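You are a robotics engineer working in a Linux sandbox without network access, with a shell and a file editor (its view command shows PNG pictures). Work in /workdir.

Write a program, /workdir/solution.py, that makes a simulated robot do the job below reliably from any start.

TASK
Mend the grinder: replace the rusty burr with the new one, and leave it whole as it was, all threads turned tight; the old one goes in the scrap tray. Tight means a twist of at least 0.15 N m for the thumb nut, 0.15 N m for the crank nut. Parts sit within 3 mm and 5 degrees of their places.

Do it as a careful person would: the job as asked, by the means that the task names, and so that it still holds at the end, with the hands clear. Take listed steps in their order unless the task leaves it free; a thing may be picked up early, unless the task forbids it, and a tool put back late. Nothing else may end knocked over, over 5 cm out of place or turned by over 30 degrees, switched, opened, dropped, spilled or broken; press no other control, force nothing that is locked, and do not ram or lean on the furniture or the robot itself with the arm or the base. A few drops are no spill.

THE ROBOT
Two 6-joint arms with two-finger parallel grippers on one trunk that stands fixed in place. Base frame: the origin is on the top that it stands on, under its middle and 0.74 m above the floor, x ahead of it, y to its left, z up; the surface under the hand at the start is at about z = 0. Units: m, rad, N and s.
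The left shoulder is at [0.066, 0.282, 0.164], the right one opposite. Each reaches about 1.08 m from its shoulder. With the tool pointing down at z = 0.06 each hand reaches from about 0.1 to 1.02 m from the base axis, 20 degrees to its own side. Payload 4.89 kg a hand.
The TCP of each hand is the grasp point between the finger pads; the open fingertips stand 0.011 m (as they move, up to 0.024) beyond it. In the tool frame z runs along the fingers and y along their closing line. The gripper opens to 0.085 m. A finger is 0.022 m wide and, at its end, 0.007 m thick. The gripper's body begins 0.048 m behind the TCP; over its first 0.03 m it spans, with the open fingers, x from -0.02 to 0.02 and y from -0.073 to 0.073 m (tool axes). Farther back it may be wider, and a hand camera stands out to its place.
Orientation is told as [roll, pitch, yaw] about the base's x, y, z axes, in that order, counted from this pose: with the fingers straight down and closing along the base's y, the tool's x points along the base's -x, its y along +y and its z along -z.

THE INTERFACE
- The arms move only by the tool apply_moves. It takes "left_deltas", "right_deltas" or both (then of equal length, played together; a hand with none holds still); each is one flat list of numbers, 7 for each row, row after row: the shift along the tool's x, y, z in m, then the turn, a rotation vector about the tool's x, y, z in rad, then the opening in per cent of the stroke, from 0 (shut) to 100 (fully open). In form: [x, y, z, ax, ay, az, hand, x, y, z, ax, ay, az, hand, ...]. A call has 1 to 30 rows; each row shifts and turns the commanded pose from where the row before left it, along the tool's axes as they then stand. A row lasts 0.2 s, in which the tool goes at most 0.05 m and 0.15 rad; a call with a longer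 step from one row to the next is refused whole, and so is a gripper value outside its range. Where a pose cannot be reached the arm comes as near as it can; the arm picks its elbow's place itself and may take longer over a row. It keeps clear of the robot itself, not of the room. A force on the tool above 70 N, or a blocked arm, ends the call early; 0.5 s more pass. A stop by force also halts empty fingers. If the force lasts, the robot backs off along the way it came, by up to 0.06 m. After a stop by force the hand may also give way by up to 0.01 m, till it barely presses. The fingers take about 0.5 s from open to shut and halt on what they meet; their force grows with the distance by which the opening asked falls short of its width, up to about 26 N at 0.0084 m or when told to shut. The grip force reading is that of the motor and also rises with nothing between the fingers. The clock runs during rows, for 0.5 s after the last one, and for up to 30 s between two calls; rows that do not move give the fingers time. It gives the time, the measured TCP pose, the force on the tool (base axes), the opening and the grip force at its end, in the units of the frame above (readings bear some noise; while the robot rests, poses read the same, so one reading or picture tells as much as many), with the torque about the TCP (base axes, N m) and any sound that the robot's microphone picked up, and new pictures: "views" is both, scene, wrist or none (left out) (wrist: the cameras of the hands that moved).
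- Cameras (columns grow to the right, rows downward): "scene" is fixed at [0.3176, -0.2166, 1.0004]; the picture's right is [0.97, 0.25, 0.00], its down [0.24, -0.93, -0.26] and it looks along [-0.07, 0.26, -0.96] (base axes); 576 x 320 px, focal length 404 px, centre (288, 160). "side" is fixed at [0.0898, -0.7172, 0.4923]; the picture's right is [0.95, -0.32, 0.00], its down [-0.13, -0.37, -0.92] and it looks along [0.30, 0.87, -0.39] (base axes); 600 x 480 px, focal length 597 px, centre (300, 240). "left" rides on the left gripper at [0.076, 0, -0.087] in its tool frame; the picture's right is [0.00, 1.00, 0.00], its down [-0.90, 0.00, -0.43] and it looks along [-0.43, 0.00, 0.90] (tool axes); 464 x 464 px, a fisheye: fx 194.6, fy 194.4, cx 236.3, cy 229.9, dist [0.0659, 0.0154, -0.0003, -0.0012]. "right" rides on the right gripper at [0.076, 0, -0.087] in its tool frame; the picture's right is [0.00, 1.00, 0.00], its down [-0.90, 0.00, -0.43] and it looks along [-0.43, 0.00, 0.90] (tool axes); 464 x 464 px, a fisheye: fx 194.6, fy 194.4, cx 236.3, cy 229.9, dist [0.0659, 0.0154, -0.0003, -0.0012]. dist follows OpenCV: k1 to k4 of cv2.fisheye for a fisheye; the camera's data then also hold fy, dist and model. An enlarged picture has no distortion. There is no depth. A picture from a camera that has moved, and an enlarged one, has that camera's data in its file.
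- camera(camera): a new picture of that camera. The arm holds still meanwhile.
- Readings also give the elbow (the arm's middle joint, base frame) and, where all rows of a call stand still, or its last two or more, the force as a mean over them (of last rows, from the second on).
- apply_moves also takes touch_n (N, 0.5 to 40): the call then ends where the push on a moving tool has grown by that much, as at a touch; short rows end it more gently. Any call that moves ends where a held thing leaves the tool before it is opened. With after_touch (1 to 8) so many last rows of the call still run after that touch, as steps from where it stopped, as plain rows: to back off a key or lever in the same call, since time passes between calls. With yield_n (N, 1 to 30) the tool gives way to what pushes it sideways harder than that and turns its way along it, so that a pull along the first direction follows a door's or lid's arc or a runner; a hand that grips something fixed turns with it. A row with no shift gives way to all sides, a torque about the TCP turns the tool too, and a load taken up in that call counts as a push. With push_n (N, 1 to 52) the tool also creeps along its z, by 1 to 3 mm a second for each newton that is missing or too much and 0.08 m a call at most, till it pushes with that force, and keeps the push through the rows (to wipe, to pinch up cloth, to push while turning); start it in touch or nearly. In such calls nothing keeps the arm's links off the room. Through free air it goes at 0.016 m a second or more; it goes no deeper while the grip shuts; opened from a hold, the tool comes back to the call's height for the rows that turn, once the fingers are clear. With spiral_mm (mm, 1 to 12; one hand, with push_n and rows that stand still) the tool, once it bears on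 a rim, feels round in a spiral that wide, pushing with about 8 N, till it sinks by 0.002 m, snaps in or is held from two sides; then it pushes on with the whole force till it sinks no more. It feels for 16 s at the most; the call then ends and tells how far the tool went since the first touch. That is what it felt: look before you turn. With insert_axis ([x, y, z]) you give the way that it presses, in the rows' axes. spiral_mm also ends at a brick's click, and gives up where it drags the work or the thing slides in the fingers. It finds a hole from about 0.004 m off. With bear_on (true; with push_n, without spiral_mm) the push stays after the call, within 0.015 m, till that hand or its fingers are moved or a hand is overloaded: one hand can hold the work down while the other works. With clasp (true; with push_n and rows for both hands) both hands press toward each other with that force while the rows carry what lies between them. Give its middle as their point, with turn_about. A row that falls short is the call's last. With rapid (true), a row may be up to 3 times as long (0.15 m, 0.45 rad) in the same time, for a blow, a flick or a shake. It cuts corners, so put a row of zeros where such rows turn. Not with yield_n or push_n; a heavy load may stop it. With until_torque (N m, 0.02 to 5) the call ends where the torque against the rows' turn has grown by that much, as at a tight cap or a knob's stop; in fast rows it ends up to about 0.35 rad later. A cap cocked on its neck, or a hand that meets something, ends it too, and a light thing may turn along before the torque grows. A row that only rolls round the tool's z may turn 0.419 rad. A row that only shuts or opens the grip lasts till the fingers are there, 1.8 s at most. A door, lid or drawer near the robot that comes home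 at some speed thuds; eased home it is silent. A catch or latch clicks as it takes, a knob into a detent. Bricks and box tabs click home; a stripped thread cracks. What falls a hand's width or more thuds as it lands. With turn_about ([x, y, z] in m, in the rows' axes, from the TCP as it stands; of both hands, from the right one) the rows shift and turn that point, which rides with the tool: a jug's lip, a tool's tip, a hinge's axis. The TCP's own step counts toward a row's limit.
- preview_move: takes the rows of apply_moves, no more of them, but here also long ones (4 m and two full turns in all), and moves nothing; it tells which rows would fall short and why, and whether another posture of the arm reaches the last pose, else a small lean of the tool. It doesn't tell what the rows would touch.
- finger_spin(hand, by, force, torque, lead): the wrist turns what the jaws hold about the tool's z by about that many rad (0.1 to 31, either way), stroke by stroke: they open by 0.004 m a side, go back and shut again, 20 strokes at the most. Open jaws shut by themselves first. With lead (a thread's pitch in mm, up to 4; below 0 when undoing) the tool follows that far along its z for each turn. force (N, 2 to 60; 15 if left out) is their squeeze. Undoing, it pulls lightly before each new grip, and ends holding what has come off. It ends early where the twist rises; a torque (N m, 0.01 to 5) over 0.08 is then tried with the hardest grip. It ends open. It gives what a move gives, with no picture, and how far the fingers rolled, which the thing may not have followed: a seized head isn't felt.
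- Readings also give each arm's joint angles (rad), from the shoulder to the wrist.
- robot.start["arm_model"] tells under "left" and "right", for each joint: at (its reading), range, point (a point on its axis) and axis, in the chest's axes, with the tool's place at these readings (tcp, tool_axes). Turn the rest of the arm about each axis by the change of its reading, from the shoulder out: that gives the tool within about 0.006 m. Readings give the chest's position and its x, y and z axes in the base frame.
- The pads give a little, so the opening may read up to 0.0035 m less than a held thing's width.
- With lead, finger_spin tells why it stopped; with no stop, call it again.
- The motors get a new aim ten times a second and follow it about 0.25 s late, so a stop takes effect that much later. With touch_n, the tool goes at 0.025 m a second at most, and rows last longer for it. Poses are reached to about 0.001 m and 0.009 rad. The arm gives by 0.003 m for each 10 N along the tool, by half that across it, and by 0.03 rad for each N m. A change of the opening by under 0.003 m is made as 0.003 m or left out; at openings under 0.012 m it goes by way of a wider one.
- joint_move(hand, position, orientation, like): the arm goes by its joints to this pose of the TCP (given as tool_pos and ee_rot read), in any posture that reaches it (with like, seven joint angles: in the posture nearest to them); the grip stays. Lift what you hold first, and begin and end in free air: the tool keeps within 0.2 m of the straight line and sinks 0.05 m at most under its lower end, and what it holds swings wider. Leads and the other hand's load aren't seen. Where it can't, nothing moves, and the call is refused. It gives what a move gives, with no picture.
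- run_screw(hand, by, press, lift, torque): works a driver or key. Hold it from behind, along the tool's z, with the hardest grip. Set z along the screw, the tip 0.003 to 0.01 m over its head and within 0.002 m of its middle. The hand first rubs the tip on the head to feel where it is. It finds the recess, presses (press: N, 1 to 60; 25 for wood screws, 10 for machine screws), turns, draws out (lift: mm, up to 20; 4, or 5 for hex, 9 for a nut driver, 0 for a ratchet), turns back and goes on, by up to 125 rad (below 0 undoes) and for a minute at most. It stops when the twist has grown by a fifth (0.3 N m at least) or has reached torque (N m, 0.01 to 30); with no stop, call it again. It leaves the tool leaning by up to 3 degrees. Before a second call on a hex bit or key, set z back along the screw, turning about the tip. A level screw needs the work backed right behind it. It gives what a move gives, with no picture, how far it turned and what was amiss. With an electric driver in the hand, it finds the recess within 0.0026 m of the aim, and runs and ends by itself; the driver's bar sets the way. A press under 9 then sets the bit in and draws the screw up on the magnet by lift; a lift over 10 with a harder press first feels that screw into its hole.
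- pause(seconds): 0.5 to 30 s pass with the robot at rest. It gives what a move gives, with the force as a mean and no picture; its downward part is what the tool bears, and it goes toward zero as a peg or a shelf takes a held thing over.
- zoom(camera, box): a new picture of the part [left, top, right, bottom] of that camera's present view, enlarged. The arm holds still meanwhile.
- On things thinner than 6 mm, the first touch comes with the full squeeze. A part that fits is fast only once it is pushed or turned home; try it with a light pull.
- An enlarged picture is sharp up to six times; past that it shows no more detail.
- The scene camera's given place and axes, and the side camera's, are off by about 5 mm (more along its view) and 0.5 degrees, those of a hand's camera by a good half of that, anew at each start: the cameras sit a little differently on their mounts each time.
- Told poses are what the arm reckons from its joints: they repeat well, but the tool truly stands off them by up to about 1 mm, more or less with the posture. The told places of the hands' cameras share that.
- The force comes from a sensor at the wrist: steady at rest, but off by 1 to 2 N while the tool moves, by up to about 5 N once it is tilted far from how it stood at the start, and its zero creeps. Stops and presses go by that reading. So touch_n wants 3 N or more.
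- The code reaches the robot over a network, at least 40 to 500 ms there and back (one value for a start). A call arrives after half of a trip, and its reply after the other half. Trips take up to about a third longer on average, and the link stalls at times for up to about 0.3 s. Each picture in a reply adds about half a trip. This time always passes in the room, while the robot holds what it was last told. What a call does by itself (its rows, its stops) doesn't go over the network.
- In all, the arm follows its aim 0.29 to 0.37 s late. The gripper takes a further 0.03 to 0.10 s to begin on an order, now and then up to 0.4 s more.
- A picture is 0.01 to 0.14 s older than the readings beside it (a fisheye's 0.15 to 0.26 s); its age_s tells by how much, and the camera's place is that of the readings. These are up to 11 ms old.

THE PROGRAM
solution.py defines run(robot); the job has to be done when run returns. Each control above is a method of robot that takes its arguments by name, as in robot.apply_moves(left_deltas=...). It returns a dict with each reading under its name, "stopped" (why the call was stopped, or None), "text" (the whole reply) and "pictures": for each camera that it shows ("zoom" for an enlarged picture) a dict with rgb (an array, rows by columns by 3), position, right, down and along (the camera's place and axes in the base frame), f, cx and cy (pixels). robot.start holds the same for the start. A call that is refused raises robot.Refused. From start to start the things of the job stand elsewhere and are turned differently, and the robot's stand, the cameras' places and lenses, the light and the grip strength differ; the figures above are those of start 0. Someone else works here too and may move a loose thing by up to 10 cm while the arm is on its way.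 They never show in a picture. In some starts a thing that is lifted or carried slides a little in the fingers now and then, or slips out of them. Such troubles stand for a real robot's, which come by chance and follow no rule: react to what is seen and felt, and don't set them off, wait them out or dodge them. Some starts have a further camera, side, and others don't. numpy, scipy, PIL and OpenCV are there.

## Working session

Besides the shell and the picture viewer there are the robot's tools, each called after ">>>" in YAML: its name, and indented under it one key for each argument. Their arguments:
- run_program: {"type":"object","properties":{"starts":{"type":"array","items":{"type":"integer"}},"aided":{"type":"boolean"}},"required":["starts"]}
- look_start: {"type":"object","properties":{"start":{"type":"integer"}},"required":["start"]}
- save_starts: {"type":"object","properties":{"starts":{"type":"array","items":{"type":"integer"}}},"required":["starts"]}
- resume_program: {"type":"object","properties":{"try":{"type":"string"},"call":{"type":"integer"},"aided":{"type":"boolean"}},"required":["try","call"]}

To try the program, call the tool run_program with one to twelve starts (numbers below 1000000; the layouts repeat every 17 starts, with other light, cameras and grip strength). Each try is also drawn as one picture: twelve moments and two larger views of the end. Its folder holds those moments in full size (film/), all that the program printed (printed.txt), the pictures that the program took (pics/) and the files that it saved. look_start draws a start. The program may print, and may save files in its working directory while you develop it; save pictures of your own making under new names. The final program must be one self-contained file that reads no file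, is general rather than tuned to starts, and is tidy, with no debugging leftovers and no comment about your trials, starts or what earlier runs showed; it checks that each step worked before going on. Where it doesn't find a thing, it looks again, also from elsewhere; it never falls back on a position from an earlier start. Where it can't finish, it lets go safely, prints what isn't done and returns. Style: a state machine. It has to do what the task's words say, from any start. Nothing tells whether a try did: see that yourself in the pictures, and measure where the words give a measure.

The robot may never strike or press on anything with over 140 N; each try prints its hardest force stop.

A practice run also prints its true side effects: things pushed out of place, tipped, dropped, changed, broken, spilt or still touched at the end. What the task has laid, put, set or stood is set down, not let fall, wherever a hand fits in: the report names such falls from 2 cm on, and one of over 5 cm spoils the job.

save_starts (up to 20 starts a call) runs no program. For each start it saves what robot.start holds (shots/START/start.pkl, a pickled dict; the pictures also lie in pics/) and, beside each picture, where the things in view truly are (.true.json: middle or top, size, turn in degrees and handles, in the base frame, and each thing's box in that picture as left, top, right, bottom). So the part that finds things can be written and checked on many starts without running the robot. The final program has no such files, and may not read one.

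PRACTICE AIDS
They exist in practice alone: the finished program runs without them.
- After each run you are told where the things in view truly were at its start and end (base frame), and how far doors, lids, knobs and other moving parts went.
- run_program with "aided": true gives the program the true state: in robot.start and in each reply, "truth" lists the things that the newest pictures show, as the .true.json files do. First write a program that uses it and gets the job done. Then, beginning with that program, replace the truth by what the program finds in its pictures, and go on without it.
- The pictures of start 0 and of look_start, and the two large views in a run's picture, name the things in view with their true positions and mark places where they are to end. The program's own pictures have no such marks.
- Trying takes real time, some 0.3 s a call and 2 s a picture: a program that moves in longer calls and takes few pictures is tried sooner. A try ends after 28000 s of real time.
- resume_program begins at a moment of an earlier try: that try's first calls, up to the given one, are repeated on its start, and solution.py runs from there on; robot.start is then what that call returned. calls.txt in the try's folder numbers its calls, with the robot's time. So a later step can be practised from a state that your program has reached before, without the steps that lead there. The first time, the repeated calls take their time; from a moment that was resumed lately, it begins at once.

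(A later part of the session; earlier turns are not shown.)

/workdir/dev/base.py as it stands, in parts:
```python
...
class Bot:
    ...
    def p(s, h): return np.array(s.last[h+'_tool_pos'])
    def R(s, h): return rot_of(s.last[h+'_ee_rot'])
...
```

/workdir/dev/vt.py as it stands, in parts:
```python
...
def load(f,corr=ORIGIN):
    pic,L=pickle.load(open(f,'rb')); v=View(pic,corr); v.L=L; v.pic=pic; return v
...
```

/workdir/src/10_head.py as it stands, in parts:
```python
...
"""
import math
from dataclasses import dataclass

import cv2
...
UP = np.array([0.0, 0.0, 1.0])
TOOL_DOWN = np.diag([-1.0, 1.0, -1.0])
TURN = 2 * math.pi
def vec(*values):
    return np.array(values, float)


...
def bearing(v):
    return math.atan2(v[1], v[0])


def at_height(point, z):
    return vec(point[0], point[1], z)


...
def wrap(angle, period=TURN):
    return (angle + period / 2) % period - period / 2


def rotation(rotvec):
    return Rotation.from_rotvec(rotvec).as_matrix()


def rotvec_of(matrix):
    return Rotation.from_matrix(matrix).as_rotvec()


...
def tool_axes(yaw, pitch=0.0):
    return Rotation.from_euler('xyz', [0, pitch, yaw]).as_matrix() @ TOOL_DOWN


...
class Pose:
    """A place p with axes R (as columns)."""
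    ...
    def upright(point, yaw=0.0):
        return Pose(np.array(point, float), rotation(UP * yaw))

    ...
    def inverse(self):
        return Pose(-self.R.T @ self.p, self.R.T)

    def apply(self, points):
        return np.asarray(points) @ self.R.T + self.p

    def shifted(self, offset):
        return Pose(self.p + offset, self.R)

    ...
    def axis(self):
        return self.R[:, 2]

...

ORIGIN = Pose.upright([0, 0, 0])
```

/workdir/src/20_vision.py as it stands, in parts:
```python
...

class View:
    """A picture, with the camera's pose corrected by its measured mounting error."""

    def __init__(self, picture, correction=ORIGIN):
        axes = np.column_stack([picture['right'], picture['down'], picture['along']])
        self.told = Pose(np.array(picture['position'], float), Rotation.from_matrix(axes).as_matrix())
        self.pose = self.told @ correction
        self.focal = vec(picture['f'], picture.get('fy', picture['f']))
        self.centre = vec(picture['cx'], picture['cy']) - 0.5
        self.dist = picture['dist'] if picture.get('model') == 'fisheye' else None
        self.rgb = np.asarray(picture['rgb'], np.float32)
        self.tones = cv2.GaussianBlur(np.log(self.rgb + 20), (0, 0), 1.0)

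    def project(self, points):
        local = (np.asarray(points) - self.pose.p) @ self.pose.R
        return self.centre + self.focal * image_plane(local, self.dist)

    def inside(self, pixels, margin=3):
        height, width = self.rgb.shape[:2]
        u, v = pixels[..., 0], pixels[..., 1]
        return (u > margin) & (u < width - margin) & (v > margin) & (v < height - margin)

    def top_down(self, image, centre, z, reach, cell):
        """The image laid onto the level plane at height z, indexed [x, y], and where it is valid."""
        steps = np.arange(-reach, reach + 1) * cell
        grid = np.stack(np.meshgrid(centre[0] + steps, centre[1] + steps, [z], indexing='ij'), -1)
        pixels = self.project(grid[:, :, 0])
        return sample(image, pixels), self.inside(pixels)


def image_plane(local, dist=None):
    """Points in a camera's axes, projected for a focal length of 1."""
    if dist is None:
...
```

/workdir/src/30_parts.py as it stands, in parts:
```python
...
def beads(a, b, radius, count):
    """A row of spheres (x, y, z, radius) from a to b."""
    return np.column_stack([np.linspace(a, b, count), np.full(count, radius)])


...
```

```bash
cd /workdir
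python3 - <<'E'
s=open('/workdir/src/20_vision.py').read()
s=s.replace("""        u, v = pixels[..., 0], pixels[..., 1]
        return (u > margin) & (u < width - margin) & (v > margin) & (v < height - margin)
""","""        u, v = pixels[..., 0], pixels[..., 1]
        framed = (u > margin) & (u < width - margin) & (v > margin) & (v < height - margin)
        return framed if self.dist is None else framed & (np.linalg.norm(pixels - self.centre, axis=-1) < 0.47 * width)

    def coloured(self, least, most):
        \"\"\"The same view, bright only where it is redder than the table below by an amount in that range.\"\"\"
        redness = self.tones[..., 0] - self.tones[..., 1]
        table, valid = self.top_down(redness, self.pose.p, 0.0, 20, 0.015)
        redness = redness - np.median(table[valid])
        view = copy.copy(self)
        view.tones = np.repeat(((redness > least) & (redness < most))[..., None], 3, -1).astype(np.float32)
        return view
""")
open('/workdir/src/20_vision.py','w').write(s)
s=open('/workdir/src/10_head.py').read()
s=s.replace("import math\nfrom dataclasses import dataclass\n","import copy\nimport math\nfrom dataclasses import dataclass\nfrom enum import Enum\n")
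s=s.replace('''ORIGIN = Pose.upright([0, 0, 0])
''','''ORIGIN = Pose.upright([0, 0, 0])


def tool_pose(point, yaw, pitch=0.0):
    return Pose(np.array(point, float), tool_axes(yaw, pitch))


def tool_yaw(pose):
    return bearing(pose.R[:, 1]) - math.pi / 2


def glide(start, goal, step=0.04, turn_step=0.14, whole_turns=0):
    """Evenly spaced poses from just after start to goal; whole_turns takes the yaw the other way round."""
    yaw = wrap(tool_yaw(goal) - tool_yaw(start)) + whole_turns * TURN
    lean = rotvec_of(rotation(-UP * yaw) @ goal.R @ start.R.T)
    shift = goal.p - start.p
    count = max(1, math.ceil(np.linalg.norm(shift) / step - 1e-6),
                math.ceil(math.hypot(abs(yaw) + abs(lean[2]), np.linalg.norm(lean[:2])) / turn_step))
    shares = np.arange(1, count + 1)[:, None] / count
    axes = rotation(shares * UP * yaw) @ rotation(shares * lean) @ start.R
    return [Pose(start.p + share * shift, R) for share, R in zip(shares, axes)]


class Trouble(Exception):
    """A step did not go as it should."""
''')
open('/workdir/src/10_head.py','w').write(s)
E
cat > src/40_shape.py <<'E'


# ---------------------------------------------------------------- the room that things and arms take

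ARM_BASES = {'left': vec(0.06, 0.42, 0.164), 'right': vec(0.06, -0.42, 0.164)}
UPPER_ARM, FOREARM, WRIST_OFFSET, WRIST_LINK, HAND_LENGTH = 0.425, 0.392, 0.133, 0.1, 0.242
STROKE, ROLL_LIMIT = 0.085, 3.0
FIXTURES = np.vstack([beads((0, 0, 0.02), (0, 0, 0.62), 0.055, 11)]
                     + [beads(at_height(base, 0.02), base, 0.072, 4) for base in ARM_BASES.values()])


def gap(spheres, others):
    """The least distance between two sets of spheres; either may be a run of sets."""
    a, b = spheres[..., :, None, :], others[..., None, :, :]
    return float((np.linalg.norm(a[..., :3] - b[..., :3], axis=-1) - a[..., 3] - b[..., 3]).min(initial=1.0))


def placed(spheres, pose):
    return np.column_stack([pose.apply(spheres[:, :3]), spheres[:, 3]])


def finger_spheres(width):
    tip, y = 0.024 - 0.013 * (width / STROKE) ** 2, width / 2
    one = vec((0.0055, y + 0.004, tip - 0.0055, 0.006), (-0.0055, y + 0.004, tip - 0.0055, 0.006),
              (0, y + 0.006, tip - 0.022, 0.011), (0, y + 0.016, tip - 0.044, 0.016),
              (0, y + 0.02, tip - 0.064, 0.02))
    return np.vstack([one, one * [1, -1, 1, 1]])


HAND_SPHERES = vec((0, 0.025, -0.066, 0.024), (0, -0.025, -0.066, 0.024), (0, 0, -0.105, 0.04),
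                   (0, 0, -0.145, 0.042), (0.082, 0, -0.098, 0.02), (0.055, 0, -0.125, 0.018),
                   (-0.042, 0, -0.085, 0.017), (-0.042, 0, -0.11, 0.017))


class Posture:
    """How an arm stands, elbow up, for each of a run of tool poses."""

    def __init__(self, side, poses):
        self.places, self.axes = np.array([pose.p for pose in poses]), np.array([pose.R for pose in poses])
        base, outward = ARM_BASES[side], 1 if side == 'left' else -1
        fingers = self.axes[:, :, 2]
        wrist = self.places - HAND_LENGTH * fingers
        x, y, _ = (wrist - base).T
        self.azimuth = np.arctan2(y, x) + outward * np.arcsin(np.minimum(WRIST_OFFSET / np.hypot(x, y), 1))
        ahead = np.column_stack([np.cos(self.azimuth), np.sin(self.azimuth), np.zeros(len(poses))])
        across = np.cross(UP, ahead)
        link = np.cross(fingers, across)
        square = np.linalg.norm(link, axis=1)
        link /= square[:, None]
        knuckle = wrist - WRIST_LINK * link
        out, up = ((knuckle - base) * ahead).sum(1), knuckle[:, 2] - base[2]
        elbow = np.arccos(np.clip((out ** 2 + up ** 2 - UPPER_ARM ** 2 - FOREARM ** 2)
                                  / (2 * UPPER_ARM * FOREARM), -1, 1))
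        lift = np.arctan2(out, up) - np.arctan2(FOREARM * np.sin(elbow), UPPER_ARM + FOREARM * np.cos(elbow))
        nod = lift + elbow + np.arctan2(link[:, 2], (link * ahead).sum(1))
        self.roll = np.unwrap(np.arctan2(-(link * self.axes[:, :, 1]).sum(1), -(link * self.axes[:, :, 0]).sum(1)))
        self.slack = float(np.min([ROLL_LIMIT - np.abs(self.roll), 2.8 - elbow, elbow - 0.3, lift + 1.5, 1.8 - lift,
                                   nod + 1.0, 4.6 - nod, 2.8 - np.abs(self.azimuth), square - 0.4,
                                   10 * (np.hypot(x, y) - WRIST_OFFSET - 0.03)]))
        inward = -outward * across
        joint = base + UPPER_ARM * (np.sin(lift)[:, None] * ahead + np.cos(lift)[:, None] * UP)
        self.upper = np.hstack([self.bar(base + 0.145 * inward, joint + 0.145 * inward, 0.058, 7),
                                self.bar(base + 0.08 * inward, base + 0.145 * inward, 0.066, 2)])
        self.fore = self.bar(joint, knuckle - WRIST_OFFSET * inward, 0.046, 8)
        self.wrist = np.hstack([self.bar(knuckle - 0.065 * inward, knuckle - 0.015 * link, 0.045, 2),
                                self.bar(wrist - 0.02 * fingers, wrist + 0.055 * fingers, 0.045, 3)])

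    @staticmethod
    def bar(a, b, radius, count):
        centres = np.linspace(a, b, count, axis=1)
        return np.concatenate([centres, np.full((*centres.shape[:2], 1), radius)], axis=-1)

    def carried(self, spheres):
        """Spheres given in the tool's axes, at each pose."""
        centres = self.places[:, None] + spheres[:, :3] @ self.axes.transpose(0, 2, 1)
        return np.concatenate([centres, np.broadcast_to(spheres[:, 3:], (*centres.shape[:2], 1))], axis=-1)


class Scene:
    """Where the things were last seen, and which of them ride on the grinder's box."""

    def __init__(self):
        self.poses = {}
        self.mounted = set()

    def move_box(self, pose):
        change = pose @ self.poses[BOX].inverse()
        for thing in self.mounted | {BOX}:
            self.poses[thing] = change @ self.poses[thing]

    def room(self, spheres, ignore=()):
        """The least distance from the spheres to a thing."""
        things = [thing for thing in self.poses if thing not in ignore]
        least = gap(spheres, np.vstack([NOTHING] + [placed(thing.spheres, self.poses[thing]) for thing in things]))
        for thing in things:
            if thing.block:
                middle, half = thing.block
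                beyond = np.abs((self.poses[thing] @ middle).inverse().apply(spheres[..., :3])) - half
                distance = np.linalg.norm(np.maximum(beyond, 0), axis=-1) + np.minimum(beyond.max(-1), 0)
                least = min(least, float((distance - spheres[..., 3]).min(initial=1.0)))
        return least
E
cat > dev/t7.py <<'E'
exec(open('/workdir/dev/vt.py').read())
seen=set()
for f in sorted(glob.glob('runs/01[01]*/*.pkl')+glob.glob('runs/007*/*.pkl')+glob.glob('runs/009_start9/*.pkl')):
    try: pic,L=pickle.load(open(f,'rb')); L['left_tool_pos']
    except Exception: continue
    for h in ('left','right'):
        T=Pose(np.array(L[h+'_tool_pos']),Rotation.from_euler('xyz',L[h+'_ee_rot']).as_matrix()@TOOL_DOWN); key=tuple(T.p.round(1))+tuple(np.round(L[h+'_ee_rot'],0))
        if key in seen: continue
        seen.add(key); P=Posture(h,[T]); q=L[h+'_joint angles']
        print(h,'az %.3f/%.3f roll %.3f/%.3f slack %.2f'%(P.azimuth[0],q[0],P.roll[0],q[6],P.slack),'elbow',(P.fore[0,0,:3]-L[h+'_elbow']).round(3),np.round(L[h+'_ee_rot'],1))
E
python3 dev/t7.py | head -24
```

```text
left az -0.737/0.735 roll 2.934/2.932 slack 0.07 elbow [0.005 0.005 0.   ] [-0.  -0.   2.2]
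right az -0.310/-0.312 roll 2.830/-2.829 slack 0.17 elbow [-0.002 -0.007 -0.   ] [-0.  -1.1  2.2]
left az -0.721/0.717 roll 0.719/0.716 slack 0.60 elbow [ 0.006  0.006 -0.   ] [ 0. -0. -0.]
left az -0.659/0.654 roll 2.858/2.854 slack 0.14 elbow [0.005 0.006 0.001] [-0.   0.   2.2]
left az -0.701/0.698 roll -3.050/-3.051 slack -0.05 elbow [ 0.005  0.005 -0.   ] [-0.   0.   2.5]
left az -0.673/0.670 roll -1.482/-1.484 slack 0.60 elbow [ 0.005  0.005 -0.   ] [-0.  -0.  -2.2]
left az 0.456/-0.461 roll -0.456/-0.459 slack 0.13 elbow [-0.003  0.007  0.001] [-0. -0.  0.]
right az -0.039/-0.042 roll 0.039/-0.042 slack 0.60 elbow [-0.    -0.007  0.   ] [ 0. -0.  0.]
left az 0.359/-0.365 roll -1.958/-1.963 slack 0.10 elbow [-0.002  0.009  0.001] [-0.   0.  -1.6]
left az -0.810/0.808 roll 1.813/1.812 slack 0.60 elbow [0.006 0.004 0.   ] [-0. -0.  1.]
left az -0.806/0.803 roll 0.204/0.201 slack 0.60 elbow [ 0.006  0.005 -0.   ] [-0.  -0.  -0.6]
left az -0.810/0.806 roll -1.391/-1.395 slack 0.60 elbow [0.006 0.006 0.   ] [ 0.   0.  -2.2]
left az -1.004/1.000 roll -1.195/-1.197 slack 0.60 elbow [ 0.007  0.004 -0.   ] [ 0.   0.  -2.2]
left az -0.808/0.803 roll 0.210/0.204 slack 0.60 elbow [0.006 0.005 0.   ] [ 0.   0.  -0.6]
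left az -0.580/0.574 roll 1.582/1.576 slack 0.56 elbow [0.006 0.006 0.   ] [ 0. -0.  1.]
left az -0.152/0.148 roll 0.152/0.150 slack 0.60 elbow [0.002 0.007 0.   ] [ 0. -0.  0.]
right az 0.253/0.250 roll -0.253/0.250 slack 0.60 elbow [ 0.002 -0.007 -0.   ] [0. 0. 0.]
right az 0.105/0.103 roll -0.107/0.105 slack 0.60 elbow [ 0.001 -0.007 -0.   ] [ 0.  0. -0.]
left az -0.114/0.106 roll 0.116/0.108 slack 0.42 elbow [0.002 0.009 0.001] [0. 0. 0.]
left az -0.711/0.709 roll 0.093/0.091 slack 0.60 elbow [ 0.005  0.005 -0.   ] [ 0.   0.  -0.6]
left az -0.600/0.599 roll 0.602/0.600 slack 0.60 elbow [ 0.004  0.005 -0.   ] [0. 0. 0.]
left az 0.227/-0.230 roll -0.229/-0.232 slack 0.60 elbow [-0.001  0.008  0.   ] [-0.  0. -0.]
right az 0.835/0.833 roll 1.689/-1.691 slack 0.60 elbow [ 0.005 -0.005 -0.   ] [0.  0.  2.5]
left az -0.763/0.761 roll 0.145/0.143 slack 0.36 elbow [0.006 0.006 0.   ] [ 0.   0.  -0.6]
```

```bash
cd /workdir; python3 - <<'E'
s=open('/workdir/src/20_vision.py').read()
a=s.index("    def coloured("); b=s.index("    def top_down(")
s=s[:a]+'''    def table_tone(self):
        table, valid = self.top_down(self.tones, at_height(self.pose.p, 0) * [1, 0.7, 1], 0.0, 15, 0.015)
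        return np.median(table[valid], axis=0)

    def coloured(self, colour, table_tone):
        """The same view, bright only where it stands out from the table's tone toward that colour."""
        view = copy.copy(self)
        view.tones = np.repeat(((self.tones - table_tone) @ colour > 1)[..., None], 3, -1).astype(np.float32)
        return view

'''+s[b:]
s=s.replace("class View:","RED, GREY = vec(2.5, -5, 2.5), vec(-3, 0, 3)\n\n\nclass View:")
open('/workdir/src/20_vision.py','w').write(s)
E
cat > src/50_arm.py <<'E'


# ---------------------------------------------------------------- an arm, its gripper and its camera

ROWS_PER_CALL = 30
ROUTE_MARGIN = 0.015
HOMES = {'left': tool_pose((0.42, 0.42, 0.40), 0), 'right': tool_pose((0.42, -0.38, 0.40), 0)}


class Link:
    """The robot, and its newest readings."""

    def __init__(self, robot):
        self.robot = robot
        self.readings = dict(robot.start)

    def call(self, control, **arguments):
        try:
            reply = getattr(self.robot, control)(**arguments)
        except self.robot.Refused as refusal:
            raise Trouble(f'{control} was refused: {refusal}')
        self.readings.update(reply)
        return reply


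class Arm:
    def __init__(self, link, scene, side):
        self.link, self.scene, self.side = link, scene, side
        self.other = None
        self.aim = self.pose
        self.station = HOMES[side]
        self.width = min(self.reading('opening'), STROKE)
        self.load, self.hold = None, None
        self.lens = View(link.readings['pictures'][side])
        self.mount = self.pose.inverse() @ self.lens.told
        self.correction = ORIGIN
        self.table_tone = None
        self.at_rest = True

    # readings

    def reading(self, name):
        return self.link.readings[f'{self.side}_{name}']

    @property
    def pose(self):
        return Pose(vec(*self.reading('tool_pos')),
                    Rotation.from_euler('xyz', self.reading('ee_rot')).as_matrix() @ TOOL_DOWN)

    def rest(self):
        if not self.at_rest:
            self.link.call('pause', seconds=0.5)
            self.at_rest = True

    def force(self):
        self.rest()
        return vec(*self.reading('wrist_force'))

    def twist(self):
        self.rest()
        return self.reading('torque')[2]

    def picture(self, point=None, size=0.0):
        """A new picture; with a point, an enlarged one that reaches about size to each side of it."""
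        self.rest()
        if point is None:
            return View(self.link.call('camera', camera=self.side)['pictures'][self.side], self.correction)
        local = (self.pose @ self.mount @ self.correction).inverse().apply(point)
        half = np.clip(self.lens.focal[0] * size / np.linalg.norm(local), 39, 150)
        pixel = self.lens.centre + self.lens.focal * image_plane(local, self.lens.dist)
        u, v = np.clip(pixel, half, len(self.lens.rgb) - half)
        box = [int(round(edge)) for edge in (u - half, v - half, u + half, v + half)]
        return View(self.link.call('zoom', camera=self.side, box=box)['pictures']['zoom'], self.correction)

    # planning

    def spheres(self, pose):
        posture = Posture(self.side, [pose])
        hand = posture.carried(np.vstack([HAND_SPHERES, finger_spheres(self.width)]))
        return np.hstack([hand, posture.wrist, posture.fore, posture.upper])[0]

    def room(self, poses, width=None, ignore=(), working=True):
        """The clearance along a run of tool poses; below zero where the arm cannot stand so.

        At working poses the fingers need only not touch, and the other arm counts as at its station.
        """
        posture = Posture(self.side, poses)
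        if posture.slack < (0.05 if working else 0.0):
            return -1.0
        ignore = (*ignore, self.load)
        fingers = posture.carried(finger_spheres(self.width if width is None else width))
        hand = posture.carried(HAND_SPHERES)
        if working:
            above_table = np.hstack([fingers, hand, posture.wrist]) @ vec(0, 0, 1, -1)
            if min(self.scene.room(fingers, ignore), above_table.min()) < -0.0005:
                return -1.0
        else:
            load = placed(self.load.spheres, self.hold) if self.load else NOTHING
            hand = np.hstack([hand, fingers, posture.carried(load)])
        outer = np.hstack([hand, posture.wrist])
        whole = np.hstack([outer, posture.fore, posture.upper])
        return min(self.scene.room(whole, ignore),
                   gap(whole, self.other.spheres(self.other.station if working else self.other.aim)) - 0.01,
                   gap(outer, FIXTURES), gap(outer, posture.upper), gap(hand, posture.fore[:, :6]),
                   1.0 if working else float((hand @ vec(0, 0, 1, -1)).min()))

    def route(self, goal):
        """The lowest free way to the goal: straight up, across, straight down."""
        def room(poses):
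            return self.room(poses, working=False)

        start = self.aim
        least_up, least_down = (min(ROUTE_MARGIN, room([pose])) - 0.003 for pose in (start, goal))
        for height in max(start.p[2], goal.p[2]) + np.arange(0, 0.36, 0.025):
            over_start, over_goal = (Pose(at_height(pose.p, height), pose.R) for pose in (start, goal))
            up, down = glide(start, over_start), glide(over_goal, goal)
            if room(up) < least_up or room(down) < least_down:
                break
            for bulge, whole_turns in itertools.product((0, 0.08, 0.16), (0, 1, -1)):
                across = glide(over_start, over_goal, whole_turns=whole_turns)
                if bulge:
                    middle = across[(len(across) - 1) // 2].shifted(vec(bulge, 0, 0))
                    across = glide(over_start, middle) + glide(middle, over_goal)
                if room([over_start] + across) >= ROUTE_MARGIN:
                    return up + [over_start] + across + [over_goal] + down
        raise Trouble(f'the {self.side} arm finds no free way')

    def neutral_yaw(self, point):
        """The yaw of an upright tool at that point with its last joint in the middle of its range."""
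        return float(Posture(self.side, [tool_pose(point, 0)]).azimuth[0])

    def effort(self, goal):
        """Roughly how many rows it takes to get there."""
        rolls = [Posture(self.side, [pose]).roll[0] for pose in (self.aim, goal)]
        return max(np.linalg.norm(goal.p - self.aim.p) / 0.04, abs(rolls[0] - rolls[1]) / 0.14)

    # moving

    def play(self, poses, widths=None, **stops):
        """Go through the poses, one a row; returns why the move was stopped, or None."""
        widths = widths or [self.width] * len(poses)
        for first in range(0, len(poses), ROWS_PER_CALL):
            rows = []
            for pose, self.width in zip(poses[first:first + ROWS_PER_CALL], widths[first:]):
                step, self.aim = self.aim.inverse() @ pose, pose
                rows += [round(float(v), 6) for v in (*step.p, *rotvec_of(step.R), 100 * self.width / STROKE)]
            self.at_rest = False
            stopped = self.link.call('apply_moves', **{f'{self.side}_deltas': rows}, **stops)['stopped']
            if stopped:
                self.aim = self.pose
                return stopped
        return None

    def follow(self, poses):
        """Go through free air."""
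        stopped = self.play(poses)
        if stopped or np.linalg.norm(self.pose.p - self.aim.p) > 0.008:
            self.aim = self.pose
            raise Trouble(f'the {self.side} arm was stopped on its way: {stopped}')
        self.check_load()

    def move(self, goal, step=0.03):
        self.follow(glide(self.aim, goal, step))

    def rise(self, height, step=0.03):
        self.move(self.aim.shifted(UP * height), step)

    def reach(self, goal, step=0.02):
        """Move there, and take out what the joints leave over."""
        self.move(goal, step)
        for _ in range(3):
            self.rest()
            error = goal.inverse() @ self.pose
            askew = np.linalg.norm(rotvec_of(error.R)) > 0.005
            if np.linalg.norm(error.p) < 0.0003 and not askew:
                break
            self.aim = Pose(self.pose.p, self.pose.R if askew else goal.R)
            self.move(goal)

    def feel(self, goal, step=0.001, force=4.0):
        """Creep toward the goal; true if something was touched on the way."""
        return self.play(glide(self.aim, goal, step), touch_n=force) is not None

    def travel(self, goal):
        if np.linalg.norm(self.other.aim.p - self.other.station.p) > 0.02:
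            self.other.follow(self.other.route(self.other.station))
        self.follow(self.route(goal))

    def roll(self, angle, rise=0.0, rate=0.4, width=None, **stops):
        """Turn about the upright tool's axis, anticlockwise from above; a new width is set first."""
        count = max(1, math.ceil(abs(angle) / rate))
        poses = [self.aim.shifted(UP * rise * i / count) @ Pose.upright([0, 0, 0], -angle * i / count)
                 for i in range(0 if width is not None else 1, count + 1)]
        self.width = self.width if width is None else width
        return self.play(poses, **stops)

    def open(self, width):
        self.load = None
        if abs(width - self.width) > 0.001:
            self.play([self.aim], [min(width, STROKE)])

    def grip(self, thing):
        self.play([self.aim], [0.0])
        self.check_width(thing)

    def check_width(self, thing):
        if not -0.005 < self.reading('opening') - thing.width < 0.003:
            raise Trouble(f'the {thing.name} is not in the {self.side} fingers')

    def check_load(self):
        if self.load:
            self.scene.poses[self.load] = self.pose @ self.hold
            self.check_width(self.load)

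    def take(self, thing):
        """The gripped thing now goes with the hand."""
        self.load, self.hold = thing, self.pose.inverse() @ self.scene.poses[thing]
        self.scene.mounted.discard(thing)

    def carrying_to(self, pose):
        """The tool pose that brings the load to that pose."""
        return pose @ self.hold.inverse()

    # looking

    def look_down(self, point, height, size=None):
        """A picture from straight above the point: enlarged if a size is given, else the whole view."""
        options = []
        for pitch, yaw in itertools.product((0.0, 0.45), tool_yaw(self.aim) + np.arange(12) * TURN / 12):
            axes = tool_axes(yaw, pitch)
            options.append(Pose(point + UP * height - axes @ self.mount.p, axes))
        options.sort(key=lambda pose: self.effort(pose) + 20 * (1 + pose.axis[2]) * 10)
        self.travel(choose(options, self.room_to_pass, 'place to look from'))
        return self.picture(point, size) if size else self.picture()

    def room_to_pass(self, pose):
        """The clearance at a pose that a route is to end at."""
        posture = Posture(self.side, [pose])
        load = placed(self.load.spheres, self.hold) if self.load else NOTHING
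        ends = posture.carried(np.vstack([finger_spheres(self.width), load]))
        return min(self.room([pose]), self.scene.room(ends, [self.load]))


def choose(options, room, what, ample=0.025, least=0.004):
    """The first option with ample room, else the roomiest."""
    best, most = None, least
    for option in options:
        clearance = room(option)
        if clearance >= ample:
            return option
        if clearance > most:
            best, most = option, clearance
    if best is None:
        raise Trouble(f'there is no {what}')
    return best
E
sed -i 's/^import math$/import itertools\nimport math/' src/10_head.py
```

```text
(no output)
```

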